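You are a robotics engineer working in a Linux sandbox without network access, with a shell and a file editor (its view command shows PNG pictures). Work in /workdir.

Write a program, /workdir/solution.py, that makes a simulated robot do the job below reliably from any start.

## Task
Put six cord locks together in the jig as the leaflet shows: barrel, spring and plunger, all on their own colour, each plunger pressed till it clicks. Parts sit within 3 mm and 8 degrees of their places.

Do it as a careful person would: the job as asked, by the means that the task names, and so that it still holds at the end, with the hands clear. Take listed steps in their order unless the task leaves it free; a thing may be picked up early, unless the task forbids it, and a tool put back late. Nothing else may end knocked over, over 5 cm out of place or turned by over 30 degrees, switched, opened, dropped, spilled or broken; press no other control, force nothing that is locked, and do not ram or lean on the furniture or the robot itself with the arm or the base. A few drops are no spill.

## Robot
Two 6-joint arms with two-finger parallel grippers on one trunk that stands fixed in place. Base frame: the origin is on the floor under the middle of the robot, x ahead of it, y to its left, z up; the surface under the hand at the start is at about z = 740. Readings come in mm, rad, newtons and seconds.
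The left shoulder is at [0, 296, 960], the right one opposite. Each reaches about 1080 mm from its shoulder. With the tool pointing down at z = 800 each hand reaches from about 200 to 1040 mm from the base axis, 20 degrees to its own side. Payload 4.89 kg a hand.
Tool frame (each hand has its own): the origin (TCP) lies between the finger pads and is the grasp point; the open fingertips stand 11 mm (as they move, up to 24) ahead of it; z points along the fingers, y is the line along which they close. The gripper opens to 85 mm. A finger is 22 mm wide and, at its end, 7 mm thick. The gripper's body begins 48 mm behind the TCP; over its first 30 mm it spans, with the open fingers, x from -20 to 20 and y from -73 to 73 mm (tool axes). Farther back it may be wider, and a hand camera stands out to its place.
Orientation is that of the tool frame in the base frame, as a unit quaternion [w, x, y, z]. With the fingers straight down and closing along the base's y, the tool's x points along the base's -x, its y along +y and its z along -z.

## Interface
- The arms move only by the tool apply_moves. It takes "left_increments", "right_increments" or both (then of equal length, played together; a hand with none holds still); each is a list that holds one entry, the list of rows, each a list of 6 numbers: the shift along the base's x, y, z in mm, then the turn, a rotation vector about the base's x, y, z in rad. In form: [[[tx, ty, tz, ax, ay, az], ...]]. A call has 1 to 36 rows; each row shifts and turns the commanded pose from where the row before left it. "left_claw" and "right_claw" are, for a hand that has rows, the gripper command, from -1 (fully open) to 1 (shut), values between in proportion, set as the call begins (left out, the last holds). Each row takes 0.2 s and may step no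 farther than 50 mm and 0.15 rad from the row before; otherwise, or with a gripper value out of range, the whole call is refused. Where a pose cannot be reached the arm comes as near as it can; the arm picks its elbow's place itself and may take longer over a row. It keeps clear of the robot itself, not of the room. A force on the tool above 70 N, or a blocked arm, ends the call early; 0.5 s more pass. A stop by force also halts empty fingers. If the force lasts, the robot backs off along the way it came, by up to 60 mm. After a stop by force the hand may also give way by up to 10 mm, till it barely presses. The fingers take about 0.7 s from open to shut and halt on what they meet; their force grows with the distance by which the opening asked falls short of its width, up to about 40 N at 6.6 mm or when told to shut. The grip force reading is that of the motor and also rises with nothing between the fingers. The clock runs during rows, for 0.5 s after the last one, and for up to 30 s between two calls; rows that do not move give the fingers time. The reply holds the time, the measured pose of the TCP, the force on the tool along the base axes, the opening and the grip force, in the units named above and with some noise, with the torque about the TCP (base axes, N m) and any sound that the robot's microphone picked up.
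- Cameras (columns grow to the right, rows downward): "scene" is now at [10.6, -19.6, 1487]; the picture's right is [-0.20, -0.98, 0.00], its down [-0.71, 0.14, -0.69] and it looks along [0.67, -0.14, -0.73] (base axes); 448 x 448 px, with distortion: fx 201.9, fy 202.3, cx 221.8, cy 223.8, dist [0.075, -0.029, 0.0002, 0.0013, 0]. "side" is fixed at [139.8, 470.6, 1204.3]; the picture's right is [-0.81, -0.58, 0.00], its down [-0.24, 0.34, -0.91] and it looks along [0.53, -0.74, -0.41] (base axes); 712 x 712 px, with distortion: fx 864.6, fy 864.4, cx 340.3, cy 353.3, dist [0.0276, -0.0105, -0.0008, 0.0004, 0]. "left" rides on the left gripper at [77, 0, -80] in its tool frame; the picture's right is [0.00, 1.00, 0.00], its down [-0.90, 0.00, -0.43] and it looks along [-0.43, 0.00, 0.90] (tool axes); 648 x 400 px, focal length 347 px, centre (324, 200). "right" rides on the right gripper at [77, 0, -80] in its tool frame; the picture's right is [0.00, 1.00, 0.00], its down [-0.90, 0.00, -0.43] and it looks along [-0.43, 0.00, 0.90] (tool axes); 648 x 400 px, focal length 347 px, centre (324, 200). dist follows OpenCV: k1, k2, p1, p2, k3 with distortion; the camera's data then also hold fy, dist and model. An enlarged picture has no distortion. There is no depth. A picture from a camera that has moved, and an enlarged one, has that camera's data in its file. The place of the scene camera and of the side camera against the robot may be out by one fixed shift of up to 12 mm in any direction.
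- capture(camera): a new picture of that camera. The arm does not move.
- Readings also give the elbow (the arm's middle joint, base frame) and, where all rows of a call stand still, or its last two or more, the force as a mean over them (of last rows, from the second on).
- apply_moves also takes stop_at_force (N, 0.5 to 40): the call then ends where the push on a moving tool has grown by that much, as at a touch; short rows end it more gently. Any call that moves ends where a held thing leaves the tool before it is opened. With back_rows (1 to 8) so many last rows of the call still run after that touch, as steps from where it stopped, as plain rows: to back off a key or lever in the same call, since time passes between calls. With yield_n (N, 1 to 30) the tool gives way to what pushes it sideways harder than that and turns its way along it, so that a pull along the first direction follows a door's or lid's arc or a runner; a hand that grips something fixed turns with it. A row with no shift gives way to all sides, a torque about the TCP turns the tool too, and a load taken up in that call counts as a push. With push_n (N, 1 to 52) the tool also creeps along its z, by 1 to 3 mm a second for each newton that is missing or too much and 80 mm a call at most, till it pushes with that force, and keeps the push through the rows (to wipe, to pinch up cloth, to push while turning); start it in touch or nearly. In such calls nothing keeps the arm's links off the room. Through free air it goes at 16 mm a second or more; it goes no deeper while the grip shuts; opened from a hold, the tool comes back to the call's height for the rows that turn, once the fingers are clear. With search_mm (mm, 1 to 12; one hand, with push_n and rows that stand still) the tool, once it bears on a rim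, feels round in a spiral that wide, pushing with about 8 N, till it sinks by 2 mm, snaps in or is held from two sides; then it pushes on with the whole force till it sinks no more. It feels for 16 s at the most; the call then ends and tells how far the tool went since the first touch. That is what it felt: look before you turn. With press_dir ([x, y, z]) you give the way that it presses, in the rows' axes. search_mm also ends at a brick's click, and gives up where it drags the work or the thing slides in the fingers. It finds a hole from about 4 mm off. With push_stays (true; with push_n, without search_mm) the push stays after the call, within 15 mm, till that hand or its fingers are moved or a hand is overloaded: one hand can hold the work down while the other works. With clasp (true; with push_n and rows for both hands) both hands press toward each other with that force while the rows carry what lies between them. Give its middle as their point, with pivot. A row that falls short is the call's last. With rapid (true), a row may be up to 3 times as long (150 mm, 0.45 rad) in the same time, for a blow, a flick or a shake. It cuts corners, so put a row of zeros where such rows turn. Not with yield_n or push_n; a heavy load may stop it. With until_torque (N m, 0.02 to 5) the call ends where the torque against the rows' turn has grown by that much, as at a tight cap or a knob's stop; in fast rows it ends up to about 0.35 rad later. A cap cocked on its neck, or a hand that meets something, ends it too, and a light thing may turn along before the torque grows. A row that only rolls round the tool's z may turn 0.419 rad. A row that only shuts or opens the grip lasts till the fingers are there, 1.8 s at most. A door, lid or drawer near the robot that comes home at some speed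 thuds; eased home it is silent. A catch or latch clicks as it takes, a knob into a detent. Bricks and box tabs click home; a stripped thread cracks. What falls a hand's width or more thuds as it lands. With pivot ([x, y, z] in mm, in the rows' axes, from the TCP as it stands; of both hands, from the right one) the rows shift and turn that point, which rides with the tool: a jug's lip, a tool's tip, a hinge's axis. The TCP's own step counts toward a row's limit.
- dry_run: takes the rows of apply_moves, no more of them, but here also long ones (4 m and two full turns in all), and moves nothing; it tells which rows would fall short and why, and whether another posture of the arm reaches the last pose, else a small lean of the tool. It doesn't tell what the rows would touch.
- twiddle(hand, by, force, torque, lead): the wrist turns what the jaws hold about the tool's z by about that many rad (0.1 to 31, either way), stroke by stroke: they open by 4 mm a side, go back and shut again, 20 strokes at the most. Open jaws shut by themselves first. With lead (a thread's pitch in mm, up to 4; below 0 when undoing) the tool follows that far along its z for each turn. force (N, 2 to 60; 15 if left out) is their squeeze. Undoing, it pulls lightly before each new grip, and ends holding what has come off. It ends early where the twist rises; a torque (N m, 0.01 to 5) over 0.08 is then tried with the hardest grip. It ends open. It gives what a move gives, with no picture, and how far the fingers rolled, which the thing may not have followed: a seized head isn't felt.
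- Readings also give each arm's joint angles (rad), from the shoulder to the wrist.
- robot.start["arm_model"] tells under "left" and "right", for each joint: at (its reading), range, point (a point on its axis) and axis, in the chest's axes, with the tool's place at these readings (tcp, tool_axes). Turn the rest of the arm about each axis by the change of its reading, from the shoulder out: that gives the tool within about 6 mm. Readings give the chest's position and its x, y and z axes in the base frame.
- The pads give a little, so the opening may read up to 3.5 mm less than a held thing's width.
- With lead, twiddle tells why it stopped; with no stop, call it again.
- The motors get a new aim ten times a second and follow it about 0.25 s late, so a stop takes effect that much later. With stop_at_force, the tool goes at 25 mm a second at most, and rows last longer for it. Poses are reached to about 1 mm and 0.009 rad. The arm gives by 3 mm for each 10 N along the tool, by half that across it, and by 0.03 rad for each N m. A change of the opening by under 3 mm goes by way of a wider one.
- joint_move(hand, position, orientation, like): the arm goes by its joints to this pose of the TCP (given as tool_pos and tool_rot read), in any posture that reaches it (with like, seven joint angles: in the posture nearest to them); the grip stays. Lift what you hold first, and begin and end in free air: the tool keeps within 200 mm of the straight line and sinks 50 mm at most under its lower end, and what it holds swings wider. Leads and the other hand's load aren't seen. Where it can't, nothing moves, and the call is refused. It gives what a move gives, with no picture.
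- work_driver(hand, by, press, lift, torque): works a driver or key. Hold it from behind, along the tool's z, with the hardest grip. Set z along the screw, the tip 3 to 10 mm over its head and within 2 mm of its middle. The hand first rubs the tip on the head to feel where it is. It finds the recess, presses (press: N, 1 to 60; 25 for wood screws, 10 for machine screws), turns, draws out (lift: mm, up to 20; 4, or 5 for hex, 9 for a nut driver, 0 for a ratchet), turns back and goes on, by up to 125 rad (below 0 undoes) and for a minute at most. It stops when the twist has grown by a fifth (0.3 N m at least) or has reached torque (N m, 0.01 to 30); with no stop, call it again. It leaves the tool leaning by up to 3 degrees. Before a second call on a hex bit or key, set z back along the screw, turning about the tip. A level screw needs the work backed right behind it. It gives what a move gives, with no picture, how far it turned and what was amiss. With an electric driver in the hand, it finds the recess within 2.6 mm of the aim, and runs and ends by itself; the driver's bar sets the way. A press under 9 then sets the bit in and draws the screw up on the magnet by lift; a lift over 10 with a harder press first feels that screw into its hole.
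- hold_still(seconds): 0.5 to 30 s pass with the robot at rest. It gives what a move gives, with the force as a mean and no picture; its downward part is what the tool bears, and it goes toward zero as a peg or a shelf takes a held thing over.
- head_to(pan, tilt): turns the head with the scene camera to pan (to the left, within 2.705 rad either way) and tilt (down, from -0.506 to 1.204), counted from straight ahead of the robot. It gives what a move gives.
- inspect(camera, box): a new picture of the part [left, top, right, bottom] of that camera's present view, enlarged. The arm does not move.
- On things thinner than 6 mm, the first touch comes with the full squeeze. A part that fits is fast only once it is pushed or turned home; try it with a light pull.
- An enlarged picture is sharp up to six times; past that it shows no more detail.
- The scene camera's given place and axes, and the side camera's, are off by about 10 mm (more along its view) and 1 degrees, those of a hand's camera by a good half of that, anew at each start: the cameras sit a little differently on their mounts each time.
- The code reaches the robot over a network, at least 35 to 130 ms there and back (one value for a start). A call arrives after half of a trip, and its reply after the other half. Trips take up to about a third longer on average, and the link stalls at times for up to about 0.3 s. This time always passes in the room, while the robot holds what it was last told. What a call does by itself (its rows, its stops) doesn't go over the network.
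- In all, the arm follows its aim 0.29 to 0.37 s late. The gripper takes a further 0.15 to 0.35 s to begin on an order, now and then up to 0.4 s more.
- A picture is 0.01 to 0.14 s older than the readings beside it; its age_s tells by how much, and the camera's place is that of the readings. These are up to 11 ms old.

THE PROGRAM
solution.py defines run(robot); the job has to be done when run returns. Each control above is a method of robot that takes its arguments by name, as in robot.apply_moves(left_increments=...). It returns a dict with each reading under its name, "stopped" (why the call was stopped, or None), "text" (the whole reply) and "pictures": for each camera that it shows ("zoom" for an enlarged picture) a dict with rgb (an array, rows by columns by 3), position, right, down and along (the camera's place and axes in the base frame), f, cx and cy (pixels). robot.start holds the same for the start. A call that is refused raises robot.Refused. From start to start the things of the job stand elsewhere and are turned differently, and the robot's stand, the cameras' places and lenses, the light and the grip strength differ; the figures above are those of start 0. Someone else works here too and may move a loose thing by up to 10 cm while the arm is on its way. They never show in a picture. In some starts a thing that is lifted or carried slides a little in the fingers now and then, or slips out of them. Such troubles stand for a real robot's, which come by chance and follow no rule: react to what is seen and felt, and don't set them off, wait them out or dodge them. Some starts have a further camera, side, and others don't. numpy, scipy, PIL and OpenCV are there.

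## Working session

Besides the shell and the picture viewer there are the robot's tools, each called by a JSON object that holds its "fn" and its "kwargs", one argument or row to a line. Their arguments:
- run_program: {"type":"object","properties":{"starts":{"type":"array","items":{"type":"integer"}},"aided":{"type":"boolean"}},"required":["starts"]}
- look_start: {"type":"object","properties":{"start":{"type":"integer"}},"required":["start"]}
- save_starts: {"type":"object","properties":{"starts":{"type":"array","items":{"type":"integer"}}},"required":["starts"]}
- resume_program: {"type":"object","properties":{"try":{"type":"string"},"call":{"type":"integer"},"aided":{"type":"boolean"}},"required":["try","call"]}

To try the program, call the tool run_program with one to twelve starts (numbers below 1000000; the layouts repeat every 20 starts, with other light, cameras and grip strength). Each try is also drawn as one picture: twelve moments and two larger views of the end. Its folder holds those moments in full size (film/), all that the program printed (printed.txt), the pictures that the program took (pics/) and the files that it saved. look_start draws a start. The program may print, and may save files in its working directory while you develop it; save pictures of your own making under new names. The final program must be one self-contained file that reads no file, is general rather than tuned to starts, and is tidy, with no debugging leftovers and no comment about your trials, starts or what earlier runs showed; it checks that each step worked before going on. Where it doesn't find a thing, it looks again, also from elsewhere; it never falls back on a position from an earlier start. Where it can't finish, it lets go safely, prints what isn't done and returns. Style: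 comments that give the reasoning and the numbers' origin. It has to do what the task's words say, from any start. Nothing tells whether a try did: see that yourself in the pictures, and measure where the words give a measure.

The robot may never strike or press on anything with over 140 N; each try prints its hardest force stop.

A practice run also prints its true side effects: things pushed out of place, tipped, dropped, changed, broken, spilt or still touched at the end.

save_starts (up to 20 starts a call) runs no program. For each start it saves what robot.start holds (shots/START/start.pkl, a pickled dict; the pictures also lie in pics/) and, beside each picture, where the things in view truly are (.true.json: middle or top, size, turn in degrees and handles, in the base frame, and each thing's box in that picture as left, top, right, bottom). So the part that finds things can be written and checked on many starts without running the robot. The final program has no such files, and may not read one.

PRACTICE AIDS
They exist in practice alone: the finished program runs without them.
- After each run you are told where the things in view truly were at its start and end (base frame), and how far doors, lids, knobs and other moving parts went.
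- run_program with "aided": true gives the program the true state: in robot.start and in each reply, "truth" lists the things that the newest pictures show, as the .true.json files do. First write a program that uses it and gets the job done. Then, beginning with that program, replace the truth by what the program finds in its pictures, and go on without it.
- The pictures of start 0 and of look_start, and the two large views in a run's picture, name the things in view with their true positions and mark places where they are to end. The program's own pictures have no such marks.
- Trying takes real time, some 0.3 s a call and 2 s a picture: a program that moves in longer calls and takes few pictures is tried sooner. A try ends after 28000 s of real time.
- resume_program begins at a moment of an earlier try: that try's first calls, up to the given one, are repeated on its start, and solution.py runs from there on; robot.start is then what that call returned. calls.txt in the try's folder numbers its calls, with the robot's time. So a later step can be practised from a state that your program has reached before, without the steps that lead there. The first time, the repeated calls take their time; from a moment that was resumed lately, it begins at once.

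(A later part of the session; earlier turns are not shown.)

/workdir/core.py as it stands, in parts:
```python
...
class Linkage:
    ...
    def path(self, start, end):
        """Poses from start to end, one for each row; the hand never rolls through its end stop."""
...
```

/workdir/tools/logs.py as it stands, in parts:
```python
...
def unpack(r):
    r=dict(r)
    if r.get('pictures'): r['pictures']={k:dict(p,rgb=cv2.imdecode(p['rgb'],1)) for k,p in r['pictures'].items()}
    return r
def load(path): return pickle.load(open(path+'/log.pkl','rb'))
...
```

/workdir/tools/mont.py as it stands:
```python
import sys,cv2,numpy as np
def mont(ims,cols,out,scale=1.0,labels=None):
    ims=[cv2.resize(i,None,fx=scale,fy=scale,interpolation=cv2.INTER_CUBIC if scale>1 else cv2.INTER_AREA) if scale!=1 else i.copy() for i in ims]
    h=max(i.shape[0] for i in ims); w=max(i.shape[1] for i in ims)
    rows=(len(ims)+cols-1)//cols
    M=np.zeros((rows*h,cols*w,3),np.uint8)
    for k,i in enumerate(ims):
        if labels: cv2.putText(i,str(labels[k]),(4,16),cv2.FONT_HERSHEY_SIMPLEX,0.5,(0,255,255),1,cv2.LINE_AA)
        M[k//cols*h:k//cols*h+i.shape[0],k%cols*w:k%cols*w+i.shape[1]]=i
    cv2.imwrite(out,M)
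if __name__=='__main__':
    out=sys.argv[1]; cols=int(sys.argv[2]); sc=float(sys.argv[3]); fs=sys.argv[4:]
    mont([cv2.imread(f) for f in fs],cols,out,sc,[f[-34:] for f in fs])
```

```bash
cd /workdir; cat src/70_job.py; cat tools/rec.py tools/logs.py tools/ed.py
```

```text
# ------------------------------------------------------------------------------------------- the job

class Missed(Exception):
    """A step did not work; the parts may no longer be where they were seen."""


@dataclass(eq=False)
class Lock:
    colour: str
    pocket: np.ndarray
    lacks: list

    def part(self, shape):
        """A part as it sits in this lock."""
        return Part(shape, "steel" if shape is SPRING else self.colour, shifted(self.pocket, shape.seated * UP))


def read_labels(picture, jig):
    """The six locks to be made, each of the colour of the label beside its pocket."""
    locks = []
    for y in POCKET_COLUMNS:
        points = level_grid(jig, (-5, 5), (y - 20, y + 20), JIG_TOP, 1)
        scale = picture.scale(jig[:3, 3])
        colour = max(COLOURS, key=lambda colour: np.nanmean(picture.sample(likeness(picture, colour, scale), points)))
        locks += [Lock(colour, jig @ flat_pose(x, y, 0, 90 * DEG), [BARREL, SPRING, PLUNGER]) for x in POCKET_ROWS]
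    if {lock.colour for lock in locks} != set(COLOURS):
        raise Stuck("the jig's labels could not be read")
    return locks


class Job:
    def __init__(self, hand):
        self.hand = hand
        jig, picture = calibrate(hand, spot_jig(hand.robot))
        self.locks = read_labels(picture, jig)
        overviews = []
        for yaw in (-90, 0):
            hand.move(tool_pose(to_world(jig, 330 * UP), yaw * DEG), rest=2)
            overviews.append(hand.picture())
        self.bench = Bench(jig, overviews)
        self.planner = Planner(hand, self.bench)
        log("jig", jig[:3, 3], yaw_of(jig) / DEG, hand.mount_error[:3], hand.mount_error[3:] / DEG)

    # ---- moving

    def rise(self):
        goal = self.planner.above(self.hand.pose, self.hand.opening)
        if goal[2, 3] - self.hand.pose[2, 3] > 5 and not self.hand.move(goal):
            raise Missed("the hand was stopped as it rose")

    def travel(self, goal, rest=2):
        if not self.hand.follow(*self.planner.route(goal), rest=rest):
            raise Missed("the hand was stopped on its way: " + self.hand.reply["stopped"])

    def lower(self, position, force=4, step=5):
        """Go to a position below, ready to stop at a touch. Tells whether the way was free."""
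        return not self.hand.feel(position - self.hand.pose[:3, 3], force, step)

    # ---- looking

    def close_up(self, point, span=75):
        """An enlarged picture in which the parts that are already in their places don't count."""
        picture = self.hand.picture(point, span)
        for part in self.bench.seated:
            if part.shape is not SPRING:
                picture.hide(to_world(part.pose, part.shape.points), 1)
        return picture

    def examine(self, spot, colour):
        """The part of a colour at a spot, from two close views; None if there is none."""
        pictures = []
        for _ in range(2):
            tool = self.planner.viewpoint(spot, pictures)
            if tool is None:
                return None
            self.travel(tool)
            pictures.append(self.close_up(spot, 85))
        part, share = recognise(pictures, colour, spot)
        log("examine", spot, part, part.middle, part.tilt / DEG, yaw_of(part.pose) / DEG, share)
        return part if share > 0.55 and -2.5 < part.foot - self.bench.height < 20 else None

    def missing(self, colour):
        """How many of the parts of a colour that are still needed have not been found."""
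        needed = [lock.part(shape) for lock in self.locks for shape in lock.lacks]
        return sum(part.colour == colour for part in needed) - sum(part.colour == colour for part in self.bench.loose)

    def survey(self, shift):
        """Overlapping pictures of the whole bench, from 250 mm above it."""
        pictures = []
        for lane, y in enumerate((-225, -70, 90, 255)):
            for x in (-175, -55, 65)[::-1 if lane % 2 else 1]:
                for inward in (1, 0.9, 0.8, 0.7):
                    tool = tool_pose(to_world(self.bench.jig, (x * inward + shift[0], y * inward + shift[1], 170)), shift[2] * DEG)
                    if self.planner.reaches(tool, OPEN):
                        self.travel(tool)
                        pictures.append(self.hand.picture())
                        break
        for picture, part in product(pictures, self.bench.seated):
            picture.hide(to_world(part.pose, part.shape.points), 2)
        return pictures

    def take_stock(self):
        """Find the loose parts. While some are missing, look again from other places."""
        bench = self.bench
        self.hand.set_opening(OPEN)
        for shift in ((0, 0, 0), (-50, 60, 0), (-20, 20, 90)):
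            pictures = self.survey(shift)
            bench.map_table(pictures)
            earlier, bench.loose = bench.loose, []
            for colour in COLOURS + ("steel",):
                for spot in bench.spots(pictures, colour)[:16]:
                    if self.missing(colour) <= 0:
                        break
                    if any(part.distance(spot) < 3 for part in bench.loose + bench.seated):
                        continue
                    unmoved = [part for part in earlier if part.colour == colour and np.hypot(*(part.middle - spot)[:2]) < 5]
                    part = unmoved[0] if unmoved else self.examine(spot, colour)
                    if part and all(other.distance(part.middle) > 2 for other in bench.loose):
                        bench.loose.append(part)
            bench.map_clutter(pictures)
            log("stock", [self.missing(colour) for colour in COLOURS + ("steel",)])
            if not any(self.missing(colour) for colour in COLOURS + ("steel",)):
                break

    def refit(self, part, picture, spread, axes, reaches=(3, 1.5, 1.2)):
        view = picture, likeness(picture, part.colour, picture.scale(part.middle))
        return fit_outline(part, [view], spread, reaches, axes)

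    # ---- handling

    def pick(self, grasp):
        """Take a part up. Gives the part as it sits in the tool's frame."""
        hand, part = self.hand, grasp.part
        self.bench.loose.remove(part)
        hand.set_opening(grasp.opening)
        self.travel(self.planner.above(part.pose @ grasp.hold, grasp.opening))
        seen, share = self.refit(part, self.close_up(part.middle), (2, 2, 0.01, 1e-4, 1e-4, 1e-4), np.eye(4))
        log("pick", part, part.middle, "lean", yaw_and_lean(part.pose @ grasp.hold)[1] / DEG, "hold", grasp.hold[:3, 3], grasp.width, grasp.opening, "seen", seen.middle - part.middle, share)
        if share < 0.45 or np.linalg.norm(seen.middle - part.middle) > 2.5:
            raise Missed(f"the {part} is no longer where it was")
        position = (seen.pose @ grasp.hold)[:3, 3]
        over = position + (to_world(part.pose, part.shape.points)[:, 2].max() + 5 - self.bench.height
                           - self.planner.height(seen.pose @ grasp.hold, grasp.opening)) * UP
        if not self.lower(over):
            raise Missed(f"something is in the way over the {part}")
        hand.settle(over, 0.9)
        self.lower(position, step=2)
        if hand.pose[2, 3] > position[2] + 3:
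            raise Missed(f"the fingers met something beside the {part}")
        hand.settle(position, 0.9)
        hand.set_opening(0)
        held = seen.at(np.linalg.inv(hand.pose) @ seen.pose)
        held.pose[:3, :3], held.pose[1, 3] = grasp.hold[:3, :3].T, 0  # the fingers centre it and turn it true
        self.check_grip(grasp)
        self.in_hand(held, "low")
        self.rise()
        return held

    def check_grip(self, grasp):
        if not -3.5 < self.hand.opening - grasp.width < 1.5:  # the pads give by up to 3.5 mm
            raise Missed(f"the {grasp.part} is not in the fingers {self.hand.opening}")

    def in_hand(self, held, tag):
        tool = self.hand.pose
        part = held.at(tool @ held.pose)
        seen, share = self.refit(part, self.close_up(part.middle, 60), (2, 0.3, 2, 1e-4, 5 * DEG, 1e-4), tool)
        step = step_between(held.pose, np.linalg.inv(tool) @ seen.pose)
        log("  in hand", tag, self.hand.opening, step[:3], step[4] / DEG, share)

    def let_go(self, grasp):
        self.hand.set_opening(grasp.width + 7)
        self.rise()

    def carry(self, grasp):
        """Bring a part over its goal. Gives the part in the tool's frame and the tool's goal."""
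        held = self.pick(grasp)
        tool = grasp.goal @ np.linalg.inv(held.pose)
        self.travel(self.planner.above(tool, grasp.width))
        self.check_grip(grasp)
        self.in_hand(held, "high")
        return held, tool

    def set_aside(self, grasp):
        """Stand a part on a free stretch of the table."""
        held, tool = self.carry(grasp)
        self.lower(tool[:3, 3] + 6 * UP)
        self.lower(tool[:3, 3] - 4 * UP, force=2.5, step=1)
        log("  set down", self.hand.pose[:3, 3] - tool[:3, 3], self.hand.force)
        spot = (self.hand.pose @ held.pose)[:3, 3]
        self.let_go(grasp)
        self.hand.set_opening(OPEN)
        part = self.examine(spot, held.colour)
        if part is None:
            raise Missed(f"the {held} is not where it was put down")
        self.bench.loose.append(part)

    def fit(self, grasp, lock):
        """Put a part into its place in a lock."""
        hand, shape = self.hand, grasp.part.shape
        held, tool = self.carry(grasp)
        home = tool[:3, 3]
        edge = JIG_TOP if shape is BARREL else RIM
        over = home + (edge + 4 + shape.top - shape.seated) * UP
        if not self.lower(over):
            raise Missed("something is in the way")
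        hand.settle(over, 0.6)
        hand.heard = ""
        if shape is SPRING:
            home[2] = self.bench.height + RIM + tip_depth(grasp.width) + 1.5
            free = self.lower(home, step=1)
            hand.settle(home, 0.45)
        else:
            free = self.lower(home - 3 * UP, force=8 if shape is BARREL else 14, step=1)
        log("  fit", free, hand.pose[:3, 3] - home, hand.force, hand.opening, hand.heard)
        self.let_go(grasp)
        part = lock.part(shape)
        if shape is SPRING:
            self.travel(shifted(hand.pose, (part.middle - to_world(hand.pose, CAMERA[:3, 3])) * (1, 1, 0)))
            hand.picture(part.middle + 10 * UP, 40)
        else:
            hand.send([np.zeros(6)] * 2)
            seen, share = self.refit(part, hand.picture(part.middle, 75), (2, 2, 2, 1e-4, 1e-4, 1e-4), np.eye(4))
            log("  check", seen.middle - part.middle, share)
        lock.lacks.remove(shape)
        self.bench.seated.append(part)

    def advance(self, shape):
        """Put one part of a shape into its lock or, if none can go there yet, move one that hinders."""
        bench = self.bench
        locks = [lock for lock in self.locks if shape in lock.lacks]
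        parts = [part for part in bench.loose if part.shape is shape]
        parts.sort(key=lambda part: np.linalg.norm(part.middle - bench.jig[:3, 3]))
        hindering = []
        for lock in locks:
            place = lock.part(shape)
            blocking = [other for other in bench.loose if other.distance(to_world(place.pose, shape.points)).min() < 2
                        or place.distance(to_world(other.pose, other.shape.points)).min() < 2]
            hindering += blocking
            for part in parts if not blocking else ():
                if part.colour == place.colour and part.tilt < 10 * DEG:
                    release = shifted(place.pose, (RIM - 12 - shape.seated + shape.top + 2) * UP * (shape is SPRING))
                    goals = [release @ flat_pose(0, 0, 0, yaw * DEG) for yaw in range(0, 360, 15 if shape is SPRING else 180)]
                    grasp = self.planner.grasp(part, goals, may_lean=False)
                    if grasp:
                        return self.fit(grasp, lock)
        for part in hindering + parts:
            grasp = self.planner.grasp(part, self.planner.resting_poses(part), may_lean=True)
            if grasp:
                return self.set_aside(grasp)
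        raise Missed(f"no {shape.name} can be fetched")

    def work(self):
        self.take_stock()
        mishaps = 0
        for shape in (BARREL, SPRING, PLUNGER):
            while any(shape in lock.lacks for lock in self.locks):
                try:
                    self.advance(shape)
                except Missed as mishap:
                    log("MISSED", mishap)
                    mishaps += 1
                    if mishaps > 4:
                        raise Stuck(str(mishap))
                    self.hand.set_opening(self.hand.opening + 8)
                    self.rise()
                    self.take_stock()


def log(*values):
    print(*[round(float(v), 2) if isinstance(v, (float, np.floating)) else np.round(v, 1) if isinstance(v, np.ndarray) else v for v in values])


def park_left(robot):
    """Put the left hand beside its shoulder, out of the right arm's way."""
    shift = np.array([350, 520, 1100]) - robot.start["left_tool_pos"]
    rows = int(np.linalg.norm(shift) / 35) + 1
    robot.apply_moves(left_increments=[[[*(shift / rows).tolist(), 0, 0, 0]] * rows])


def run(robot):
    park_left(robot)
    job = Job(Hand(robot))
    try:
        job.work()
        print("DONE")
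    except Stuck as reason:
        print("STUCK", reason)
import pickle as _pickle, traceback as _traceback
class Recorder:
    def __init__(s, robot):
        s._r = robot; s.start = robot.start; s.Refused = robot.Refused; s.log = [('start', {}, s._pack(robot.start))]
    def _pack(s, r):
        r = dict(r)
        if r.get('pictures'):
            r['pictures'] = {k: dict(p, rgb=cv2.imencode('.png', p['rgb'], [cv2.IMWRITE_PNG_COMPRESSION, 1])[1]) for k, p in r['pictures'].items()}
        return r
    def note(s, *a): s.log.append(('note', a, None))
    def __getattr__(s, name):
        def call(**kw):
            try: r = getattr(s._r, name)(**kw)
            except s.Refused as e:
                s.log.append((name, kw, {'refused': str(e)})); raise
            s.log.append((name, kw, s._pack(r))); return r
        return call
_run = run
def run(robot):
    rec = Recorder(robot)
    try: _run(rec)
    except Exception: print(_traceback.format_exc()[-1500:])
    finally: _pickle.dump(rec.log, open('log.pkl', 'wb'))
import pickle,sys,glob,cv2,numpy as np
sys.path.insert(0,'/workdir'); sys.path.insert(0,'/workdir/tools')
from mont import mont
import core
np.set_printoptions(precision=2,suppress=True,linewidth=200)
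def unpack(r):
    r=dict(r)
    if r.get('pictures'): r['pictures']={k:dict(p,rgb=cv2.imdecode(p['rgb'],1)) for k,p in r['pictures'].items()}
    return r
def load(path): return pickle.load(open(path+'/log.pkl','rb'))
def bgr(P): return cv2.cvtColor(P.rgb,cv2.COLOR_RGB2BGR)
class Set:
    """collected pictures"""
        L=load(path); s.start=L[0][2]; s.pics={}; s.truth={}; s.path=path
        for i,(n,a,r) in enumerate(L):
            if n!='note': continue
            if a[0]=='cal': s.jig,s.mount=a[1:3]; continue
            rep=unpack(L[i-1][2]); P=core.Picture(list(rep['pictures'].values())[0])
            P.tool,P.opening=a[1],a[2]; P.nominal=P.tool@core.CAMERA; P.remount(s.mount); P.hide_fingers(P.tool,P.opening); P.args=a[3:]
            s.pics.setdefault(a[0],[]).append(P)
            for t in rep.get('truth',[]):
                if t['name'] in ('lock barrel','barrel spring','oval plunger'): s.truth[tuple(t['centre'])]=t
        P=s.pics['over'][1]
        plate=np.median(P.sample(P.rgb,core.to_world(s.jig,np.array([(u,v,16) for u in(-45,-12,12,45) for v in(-72,-26,26,72)],float))[None])[0],0)
        for L in s.pics.values():
            for P in L: P.balance=plate.mean()/plate
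def draw(P,part,im=None,col=(0,255,0)):
    im=bgr(P) if im is None else im
    for p in P.pixels(core.to_world(part.pose,part.outline(P)[0])): cv2.circle(im,tuple(int(round(v)) for v in p),1,col,-1)
    return im
def sub(f,a,b):
    s=open(f).read(); assert a in s,(f,a); open(f,'w').write(s.replace(a,b))
def cut(f,a,b,new):
    s=open(f).read(); i=s.index(a); j=s.index(b,i) if b else len(s); open(f,'w').write(s[:i]+new+s[j:])
```

```bash
cd /workdir; cat tools/build.sh; tools/build.sh tools/rec.py; python3 -c "import solution"
```

```text
#!/bin/bash
cd /workdir
python3 - "$@" <<'P'
import sys,glob
parts=[open(f).read().strip('\n') for f in sorted(glob.glob('src/[0-9]*.py'))]
open('core.py','w').write('\n\n\n'.join(parts)+'\n')
parts+=[open(f).read().strip('\n') for f in sys.argv[1:]]
open('solution.py','w').write('\n\n\n'.join(parts)+'\n')
P
python3 -c "import solution"
```

{"fn": "run_program", "kwargs": {
  "starts": [0],
  "aided": true
}}

```text
start 0: the program ran to its end; ended at 966 s after 562 calls; force stops 0; side effects: none; picture: runs/011_start0/film.png
truly, at the start (base frame, mm): lock barrel middle [642.0, -355.0, 758.0], turned -97.0 degrees; barrel spring middle [563.0, -320.0, 750.0], turned 96.0 degrees; lock barrel middle [640.0, -119.0, 758.0], turned 32.0 degrees; barrel spring middle [803.0, -114.0, 750.0], turned -146.0 degrees; lock barrel middle [611.0, 123.0, 758.0], turned -105.0 degrees; barrel spring middle [884.0, -288.0, 750.0], turned 89.0 degrees; lock barrel middle [533.0, -212.0, 758.0], turned 79.0 degrees; barrel spring middle [867.0, -115.0, 750.0], turned 60.0 degrees; lock barrel middle [549.0, -26.0, 758.0], turned 32.0 degrees; barrel spring middle [708.0, -115.0, 750.0], turned 7.0 degrees; lock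 barrel middle [534.0, -75.0, 758.0], turned 174.0 degrees; barrel spring middle [721.0, -361.0, 750.0], turned -30.0 degrees; oval plunger middle [841.0, -295.0, 754.0], turned 102.0 degrees; oval plunger middle [596.0, -332.0, 754.0], turned 76.0 degrees; oval plunger middle [770.0, -407.0, 758.0], turned 10.0 degrees; oval plunger middle [527.0, -417.0, 754.0], turned -166.0 degrees
truly, at the end (base frame, mm): lock barrel middle [719.0, -178.0, 764.0], turned -90.0 degrees; barrel spring middle [771.0, -178.0, 758.0], turned 90.0 degrees; lock barrel middle [719.0, -230.0, 764.0], turned 89.0 degrees; barrel spring middle [771.0, -282.0, 758.0], turned -140.0 degrees; lock barrel middle [771.0, -282.0, 764.0], turned -90.0 degrees; barrel spring middle [771.0, -229.0, 758.0], turned 105.0 degrees; lock barrel middle [771.0, -178.0, 764.0], turned 90.0 degrees; barrel spring middle [719.0, -177.0, 758.0], turned 50.0 degrees; lock barrel middle [771.0, -230.0, 764.0], turned 90.0 degrees; barrel spring middle [719.0, -282.0, 758.0], turned 15.0 degrees; lock barrel middle [719.0, -282.0, 764.0], turned 90.0 degrees; barrel spring middle [719.0, -230.0, 758.0], turned -39.0 degrees; oval plunger middle [719.0, -178.0, 783.0], turned 89.0 degrees; oval plunger middle [719.0, -230.0, 783.0], turned 89.0 degrees; oval plunger middle [771.0, -282.0, 783.0], turned 90.0 degrees; oval plunger middle [771.0, -178.0, 783.0], turned -91.0 degrees
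el spring [ 883.9 -287.4  750.3] lean [0.  0.1] hold [ 0.   0.  26.2] 9.4 23.4 seen [-0.6 -0.5 -0. ] 0.89
  in hand low 9.5 [0.7 0.1 0.2] 2.24 0.7
  in hand high 9.5 [2.9 0.1 1.6] 2.43 0.03
  fit True [-0.4 -0.1 -0.2] [-0.5 -0.2  0. ] 9.5 
pick steel spring [ 867.2 -113.9  749.9] lean [0.1 0.1] hold [ 0.   0.  26.2] 9.4 23.4 seen [-0.3 -0.3 -0. ] 1.0
  in hand low 9.7 [ 0.6 -0.   0.4] 2.14 0.77
  in hand high 9.7 [ 0.2 -0.4  0.5] 0.0 0.37
  fit True [ 0.3 -0.4  0.7] [ 0.   0.6 -0.8] 9.7 
pick steel spring [ 563.4 -320.1  750.4] lean [ 0.1 -0. ] hold [ 0.   0.  26.2] 9.4 23.4 seen [-0.2 -0.4 -0. ] 0.92
  in hand low 9.1 [ 0.6 -0.1  0.2] 1.54 0.63
  in hand high 9.1 [0.4 0.  0.3] -0.04 0.3
  fit True [-0.3 -0.3  0.8] [ 0.1  0.6 -1. ] 9.1 
pick black plunger [ 850.6 -216.2  753.8] lean [-0. -0.] hold [ 0.   0.  29.2] 17 31 seen [ 0.2 -0.7 -0. ] 0.79
  in hand low 16.9 [ 0.8 -0.2 -1. ] 1.09 0.73
  in hand high 16.9 [-2.4  0.2  1.1] -7.06 0.33
  fit True [ 0.7 -0.2 -1.1] [-2.2 -0.2  5.5] 16.9 snap
  check [ 0.3  1.4 -3.5] 0.57
pick black plunger [ 770.4 -406.9  757.4] lean [0.1 0. ] hold [ 0.   0.  29.2] 17 31 seen [-0.2 -0.2  0. ] 0.67
  in hand low 16.8 [ 1.2  0.1 -1.2] 7.2 0.55
  in hand high 16.8 [-1.8 -0.1  1.2] -6.79 0.33
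  fit True [-0.1  0.3 -1.3] [-1.1 -0.2  5.1] 16.8 snap
  check [ 0.4  1.3 -3.6] 0.55
pick blue plunger [ 596.1 -331.7  754.1] lean [ 0.1 -0.1] hold [ 0.   0.  29.2] 17 31 seen [-0.  -0.1 -0. ] 0.88
  in hand low 16.8 [ 0.2  0.3 -0.2] -0.75 0.92
  in hand high 16.8 [-0.7  0.2  0.9] -2.73 0.43
  fit True [ 0.5 -0.1 -0.7] [-0.6  1.4  4.9] 16.8 snap
  check [ 0.5 -3.   3.3] 0.53
pick blue plunger [ 540.4 -356.1  753.9] lean [ 0.1 -0.1] hold [ 0.   0.  29.2] 17 31 seen [ 0.1 -0.  -0. ] 0.83
  in hand low 16.5 [-0.2  0.2  0.6] -0.27 0.83
  in hand high 16.5 [-0.7  0.5  0.7] -3.08 0.27
  fit True [-0.   0.5 -0.9] [-1.5 -0.5  5.5] 16.5 snap
  check [ 0.1 -3.1  4.6] 0.57
pick red plunger [ 840.5 -295.   754. ] lean [ 0.  -0.1] hold [ 0.   0.  29.2] 17 31 seen [ 0.2 -0.6 -0. ] 0.96
  in hand low 16.8 [ 0.2 -0.1 -0.2] -1.07 0.96
  in hand high 16.8 [-1.  -0.1  1.1] -3.31 0.93
  fit True [ 0.2  0.3 -0.9] [-0.5 -0.7  6.2] 16.8 snap
  check [ 0.4  1.5 -2.3] 0.7
pick red plunger [ 527.1 -416.9  753.9] lean [ 0.  -0.1] hold [ 0.   0.  29.2] 17 31 seen [-0.1  0.  -0. ] 1.0
  in hand low 16.9 [ 1.  -0.  -0.5] -2.36 0.98
  in hand high 16.9 [-0.8 -0.   1.5] -3.83 0.9
  fit True [-0.   0.1 -0.5] [-1.3 -1.3  5.4] 16.9 snap
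  check [ 0.2  1.3 -3.1] 0.72
DONE
```

View /workdir/runs/011_start0/film.png

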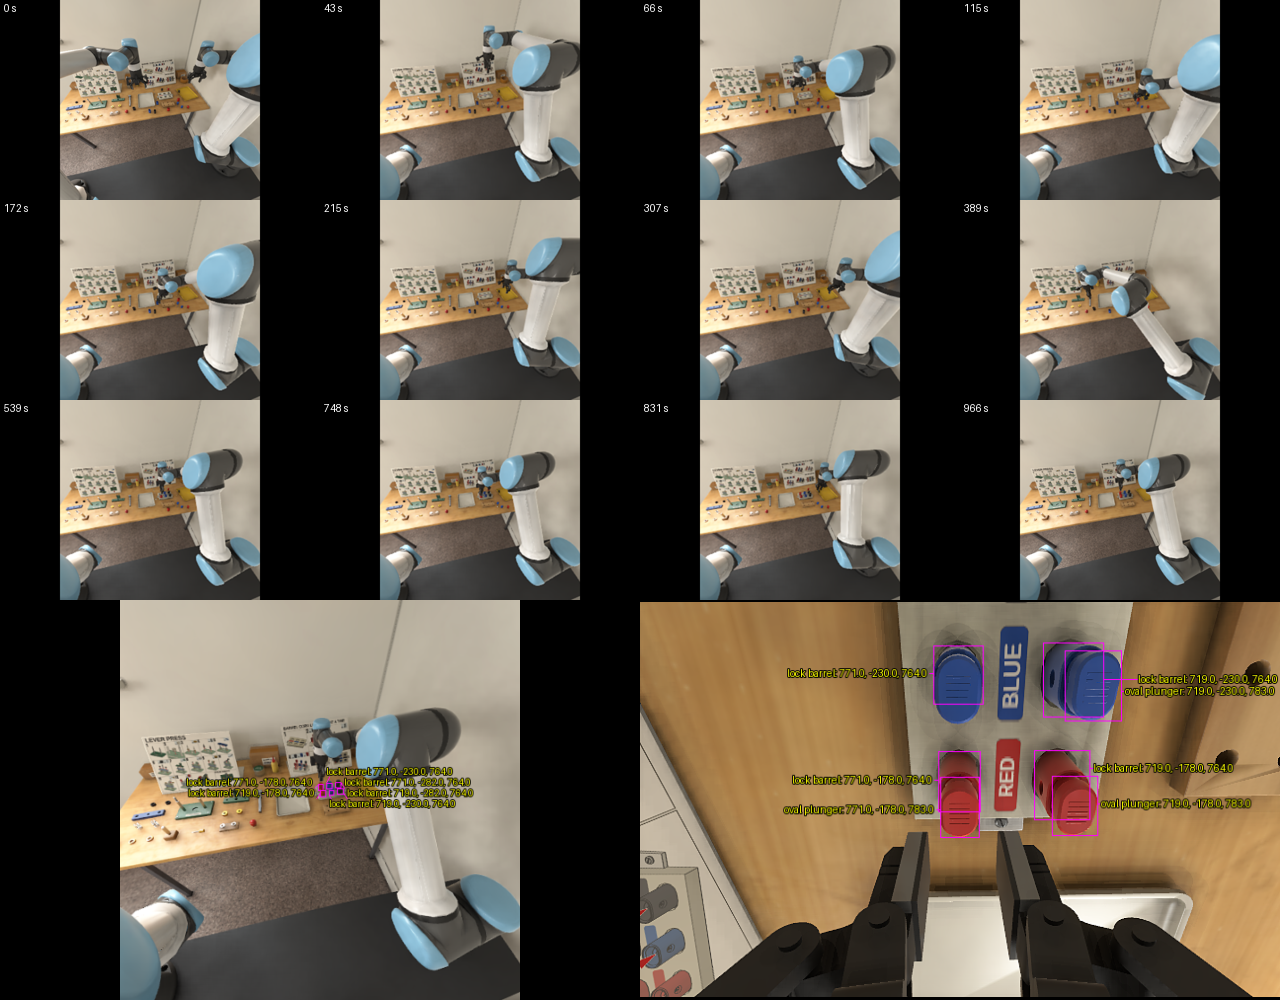

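```bash
cd /workdir; cut -c1-170 runs/011_start0/printed.txt | head -85; ls runs/011_start0 runs/011_start0/film; du -sh runs/011_start0; df -h . | tail -1
```

```text
jig [ 745.  -230.1  740.2] 0.09 [-2.   3.3  1.1] [-0.7  0.5  0.6]
examine [590.4 195.6 752.2] red plunger [590.1 194.4 760. ] 89.29 137.3 0.38
examine [ 643.2 -354.3  752.2] red barrel [ 641.8 -355.   758. ] 0.1 83.4 0.99
examine [ 533.  -212.4  752.2] red barrel [ 532.8 -212.   758.4] 0.09 79.23 0.98
examine [ 841.1 -294.   752.2] red plunger [ 840.5 -295.   754. ] 0.09 102.8 0.98
examine [ 527.3 -416.5  752.2] red plunger [ 527.1 -416.9  753.9] 0.08 13.97 0.98
examine [ 638.9 -118.3  752.2] blue barrel [ 639.3 -119.2  758.4] 0.15 30.97 0.86
examine [548.7 -24.4 752.2] blue barrel [548.9 -25.7 758.4] 0.19 31.5 0.77
examine [ 595.2 -330.4  752.2] blue plunger [ 596.1 -331.7  754.1] 0.13 77.45 0.96
examine [ 541.2 -354.4  752.2] blue plunger [ 540.4 -356.1  753.9] 0.17 90.77 0.91
examine [798.2 268.  752.2] black barrel [809.9 283.1 754.9] 88.86 -2.85 0.37
examine [534.8 -74.4 752.2] black barrel [534.4 -75.2 757.5] 0.05 -8.62 0.84
examine [604.5 115.7 752.2] black barrel [610.8 123.5 757.9] 0.07 73.86 0.85
examine [ 851.  -216.   752.2] black plunger [ 850.6 -216.2  753.8] 0.04 91.82 0.84
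examine [594.2 267.6 752.2] black plunger [596.2 274.8 744.4] 83.9 -97.85 0.25
examine [ 771.3 -406.1  752.2] black plunger [ 770.4 -406.9  757.4] 0.15 10.1 0.67
examine [ 706.8 -114.2  752.2] steel spring [ 708.3 -114.8  750.3] 0.12 0.98 0.99
examine [ 563.2 -318.4  752.2] steel spring [ 563.4 -320.1  750.4] 0.05 -7.62 0.97
examine [ 866.8 -113.9  752.2] steel spring [ 867.2 -113.9  749.9] 0.12 38.26 0.88
examine [ 721.2 -360.2  752.2] steel spring [ 721.2 -361.6  750.2] 0.13 -2.78 0.95
examine [ 800.8 -114.   752.2] steel spring [ 803.1 -114.   750.1] 0.05 -5.71 0.91
examine [ 881.1 -287.9  752.2] steel spring [ 883.9 -287.4  750.3] 0.09 54.94 0.97
stock [0, 0, 0, 0]
pick black barrel [534.4 -75.2 757.5] lean [0. 0.] hold [ 0.   0.  27.2] 20 34 seen [-0.2  0.  -0. ] 0.83
MISSED the black barrel is not in the fingers 0.0
examine [588.4 193.6 752.2] red plunger [586.2 193.2 758.7] 0.07 146.08 0.36
examine [ 514.9 -160.5  752.2] black barrel [ 514.3 -159.4  757.2] 0.02 -5.77 0.75
examine [798.2 268.  752.2] black barrel [810. 282. 755.] 90.15 -2.3 0.39
examine [596.2 267.7 752.2] black barrel [602.3 274.5 733.3] 114.64 82.73 0.26
examine [798.4 162.  752.2] black plunger [792.8 164.3 755.2] 91.34 3.2 0.22
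stock [0, 0, 0, 0]
pick black barrel [ 514.3 -159.4  757.2] lean [ 0. -0.] hold [ 0.   0.  27.2] 20 34 seen [-0.1  0.6 -0. ] 0.79
  in hand low 20.0 [-0.8 -0.   0.7] 3.79 0.85
  in hand high 20.0 [-1.4  0.2  1.3] 3.77 0.74
  fit True [-0.  -0.4 -1.1] [-1.5  0.2  4.3] 20.0 
  check [ 0.4 -0.9 -1.6] 0.75
pick black barrel [610.8 123.5 757.9] lean [-0.   0.1] hold [ 0.   0.  27.2] 20 34 seen [-0.2 -0.2 -0. ] 0.78
  in hand low 20.1 [-0.8  0.2  1.2] 4.14 0.92
  in hand high 20.1 [-1.3  0.1  1.8] 3.9 0.84
  fit True [ 0.3  0.4 -0.2] [-0.7 -0.1  4.8] 20.1 
  check [ 0.4 -1.2 -3.3] 0.68
pick blue barrel [ 639.3 -119.2  758.4] lean [ 0.1 -0.1] hold [ 0.   0.  27.2] 20 34 seen [ 0.3  0.3 -0. ] 0.89
  in hand low 20.0 [-1.  -0.4  1.8] 3.03 0.82
  in hand high 20.0 [-0.5 -0.2  1.2] 2.34 0.97
  fit False [ 0.2 -0.1  0. ] [ 0.2 -0.5 -0.1] 20.0 
  check [ 0.2 -0.8 -0.8] 1.0
pick blue barrel [548.9 -25.7 758.4] lean [ 0.1 -0.1] hold [ 0.   0.  27.2] 20 34 seen [-0.2  0.2 -0. ] 0.89
  in hand low 19.7 [-1.5  0.2  2.3] 4.08 0.92
  in hand high 19.7 [-1.3  0.1  2. ] 3.97 0.97
  fit True [0.2 0.4 0.2] [-0.5 -1.1  5.7] 19.7 
  check [-0.2  2.3 -2.9] 0.97
pick red barrel [ 641.8 -355.   758. ] lean [ 0.  -0.1] hold [ 0.   0.  27.2] 20 34 seen [-0.  -0.1  0. ] 1.0
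  in hand low 20.1 [-0.2  0.1  0.4] 1.98 0.97
  in hand high 20.1 [-2.2  0.2  2.6] 3.86 0.97
  fit True [ 0.6 -0.5  0. ] [-2.1 -0.5  6.9] 20.1 
  check [ 0.1  4.6 -7.8] 0.89
pick red barrel [ 532.8 -212.   758.4] lean [-0.  -0.1] hold [ 0.   0.  27.2] 20 34 seen [ 0.1 -0.4 -0. ] 0.99
  in hand low 19.9 [-0.5  0.1  1.1] 2.05 0.97
  in hand high 19.9 [-1.8  0.1  2.6] 2.8 0.97
  fit True [ 0.1 -0.2  0.1] [-1.1  0.   6.1] 19.9 
  check [-0.1  4.9 -7.7] 0.86
pick steel spring [ 708.3 -114.8  750.3] lean [-0.1 -0.1] hold [ 0.   0.  26.2] 9.4 23.4 seen [ 0.1 -1.1 -0. ] 0.92
  in hand low 9.7 [-0.2  0.2 -0. ] -0.18 0.67
  in hand high 9.7 [-0.6  0.  -0.4] -0.29 0.07
  fit True [-0.  -0.1 -0.1] [-1.1 -0.6  0. ] 9.7 
pick steel spring [ 803.1 -114.   750.1] lean [-0.  0.] hold [ 0.   0.  26.2] 9.4 23.4 seen [-0.2 -0.4  0. ] 0.93
  in hand low 9.2 [ 0.2 -0.2  0.2] 0.47 0.67
  in hand high 9.2 [-0. -0. -0.] 0.0 0.0
  fit True [ 0.3 -1.4 -0.5] [-1.   1.5  0.6] 9.2 
pick steel spring [ 721.2 -361.6  750.2] lean [-0.1  0. ] hold [ 0.   0.  26.2] 9.4 23.4 seen [-0.2 -0.5  0. ] 1.0
  in hand low 9.8 [ 0. -0. -0.] 0.05 0.67
  in hand high 9.8 [2.4 0.  1.4] 1.67 0.1
  fit True [-0.   0.3 -0. ] [0.9 0.5 0.7] 9.8 
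pick steel spring [ 883.9 -287.4  750.3] lean [0.  0.1] hold [ 0.   0.  26.2] 9.4 23.4 seen [-0.6 -0.5 -0. ] 0.89
  in hand low 9.5 [0.7 0.1 0.2] 2.24 0.7
  in hand high 9.5 [2.9 0.1 1.6] 2.43 0.03
  fit True [-0.4 -0.1 -0.2] [-0.5 -0.2  0. ] 9.5 
pick steel spring [ 867.2 -113.9  749.9] lean [0.1 0.1] hold [ 0.   0.  26.2] 9.4 23.4 seen [-0.3 -0.3 -0. ] 1.0
  in hand low 9.7 [ 0.6 -0.   0.4] 2.14 0.77
  in hand high 9.7 [ 0.2 -0.4  0.5] 0.0 0.37
  fit True [ 0.3 -0.4  0.7] [ 0.   0.6 -0.8] 9.7 
pick steel spring [ 563.4 -320.1  750.4] lean [ 0.1 -0. ] hold [ 0.   0.  26.2] 9.4 23.4 seen [-0.2 -0.4 -0. ] 0.92
  in hand low 9.1 [ 0.6 -0.1  0.2] 1.54 0.63
  in hand high 9.1 [0.4 0.  0.3] -0.04 0.3
  fit True [-0.3 -0.3  0.8] [ 0.1  0.6 -1. ] 9.1 
runs/011_start0:
calls.txt
film
film.png
log.pkl
pics
printed.txt
solution.py

runs/011_start0/film:
00_0s.png
01_43s.png
02_66s.png
03_115s.png
04_172s.png
05_215s.png
06_307s.png
07_389s.png
08_539s.png
09_748s.png
10_831s.png
11_966s.png
100M	runs/011_start0
/dev/vda        252G  2.1G   80G   3% /
```

```bash
cd /workdir; cat tools/mont.py; cat > tools/pics.py <<'E'
import sys; sys.path.insert(0,'/workdir/tools')
from logs import *
def listing(path):
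    L=load(path); out=[]
    for i,(n,a,r) in enumerate(L):
        if r and r.get('pictures') and n!='start': out.append(i)
    return L,out
def sheet(L,idx,fn,cols=4,scale=.5):
    ims=[]
    for i in idx:
        r=unpack(L[i][2]); im=cv2.cvtColor(list(r['pictures'].values())[0]['rgb'],cv2.COLOR_RGB2BGR)
        im=cv2.resize(im,(int(648*scale),int(400*scale)),interpolation=cv2.INTER_AREA); cv2.putText(im,str(i),(4,14),0,.5,(0,255,0),1); ims.append(im)
    while len(ims)%cols: ims.append(ims[0]*0)
    cv2.imwrite(fn,np.vstack([np.hstack(ims[k:k+cols]) for k in range(0,len(ims),cols)]))
if __name__=='__main__':
    L,idx=listing(sys.argv[1]); a,b=int(sys.argv[2]),int(sys.argv[3])
    sel=[i for i in idx if a<=i<=b]; print(sel)
    sheet(L,sel,'/workdir/tmp/sheet.png',int(sys.argv[4]) if len(sys.argv)>4 else 4,float(sys.argv[5]) if len(sys.argv)>5 else .5)
E
python3 - <<'E'
import sys; sys.path.insert(0,'/workdir/tools')
from pics import *
L,idx=listing('runs/011_start0'); print(len(idx),idx)
sel=idx[-72:]
sheet(L,sel[0:4]+sel[16:20]+sel[24:32]+sel[48:52]+sel[68:72],'tmp/sheet.png')
print(L[400][2].keys()); print(L[400][2]['text'])
E
```

```text
import sys,cv2,numpy as np
def mont(ims,cols,out,scale=1.0,labels=None):
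    ims=[cv2.resize(i,None,fx=scale,fy=scale,interpolation=cv2.INTER_CUBIC if scale>1 else cv2.INTER_AREA) if scale!=1 else i.copy() for i in ims]
    h=max(i.shape[0] for i in ims); w=max(i.shape[1] for i in ims)
    rows=(len(ims)+cols-1)//cols
    M=np.zeros((rows*h,cols*w,3),np.uint8)
    for k,i in enumerate(ims):
        if labels: cv2.putText(i,str(labels[k]),(4,16),cv2.FONT_HERSHEY_SIMPLEX,0.5,(0,255,255),1,cv2.LINE_AA)
        M[k//cols*h:k//cols*h+i.shape[0],k%cols*w:k%cols*w+i.shape[1]]=i
    cv2.imwrite(out,M)
if __name__=='__main__':
    out=sys.argv[1]; cols=int(sys.argv[2]); sc=float(sys.argv[3]); fs=sys.argv[4:]
    mont([cv2.imread(f) for f in fs],cols,out,sc,[f[-34:] for f in fs])
161 [2, 4, 6, 8, 10, 12, 14, 16, 18, 20, 22, 24, 27, 29, 31, 33, 35, 37, 39, 41, 43, 45, 47, 49, 51, 53, 55, 57, 59, 61, 63, 65, 67, 69, 71, 73, 75, 77, 79, 81, 83, 85, 87, 89, 91, 93, 95, 97, 99, 101, 103, 105, 107, 109, 111, 113, 115, 117, 119, 121, 123, 125, 127, 130, 132, 135, 138, 147, 149, 151, 153, 155, 157, 159, 161, 163, 165, 167, 169, 171, 173, 175, 177, 179, 181, 183, 185, 187, 189, 192, 198, 201, 207, 210, 216, 219, 227, 230, 236, 239, 246, 249, 254, 257, 264, 267, 271, 274, 281, 284, 289, 292, 299, 302, 308, 311, 323, 326, 331, 334, 354, 357, 363, 366, 376, 379, 384, 387, 400, 403, 409, 412, 426, 429, 436, 439, 449, 452, 457, 460, 468, 471, 476, 479, 486, 489, 494, 497, 505, 508, 514, 517, 525, 528, 532, 535, 543, 546, 552, 555, 562]
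dict_keys(['stopped', 'text', '4.21 times; it has an f, cx and cy of its own', 'truth', 'pictures'])
4.21 times; it has an f, cx and cy of its own
```

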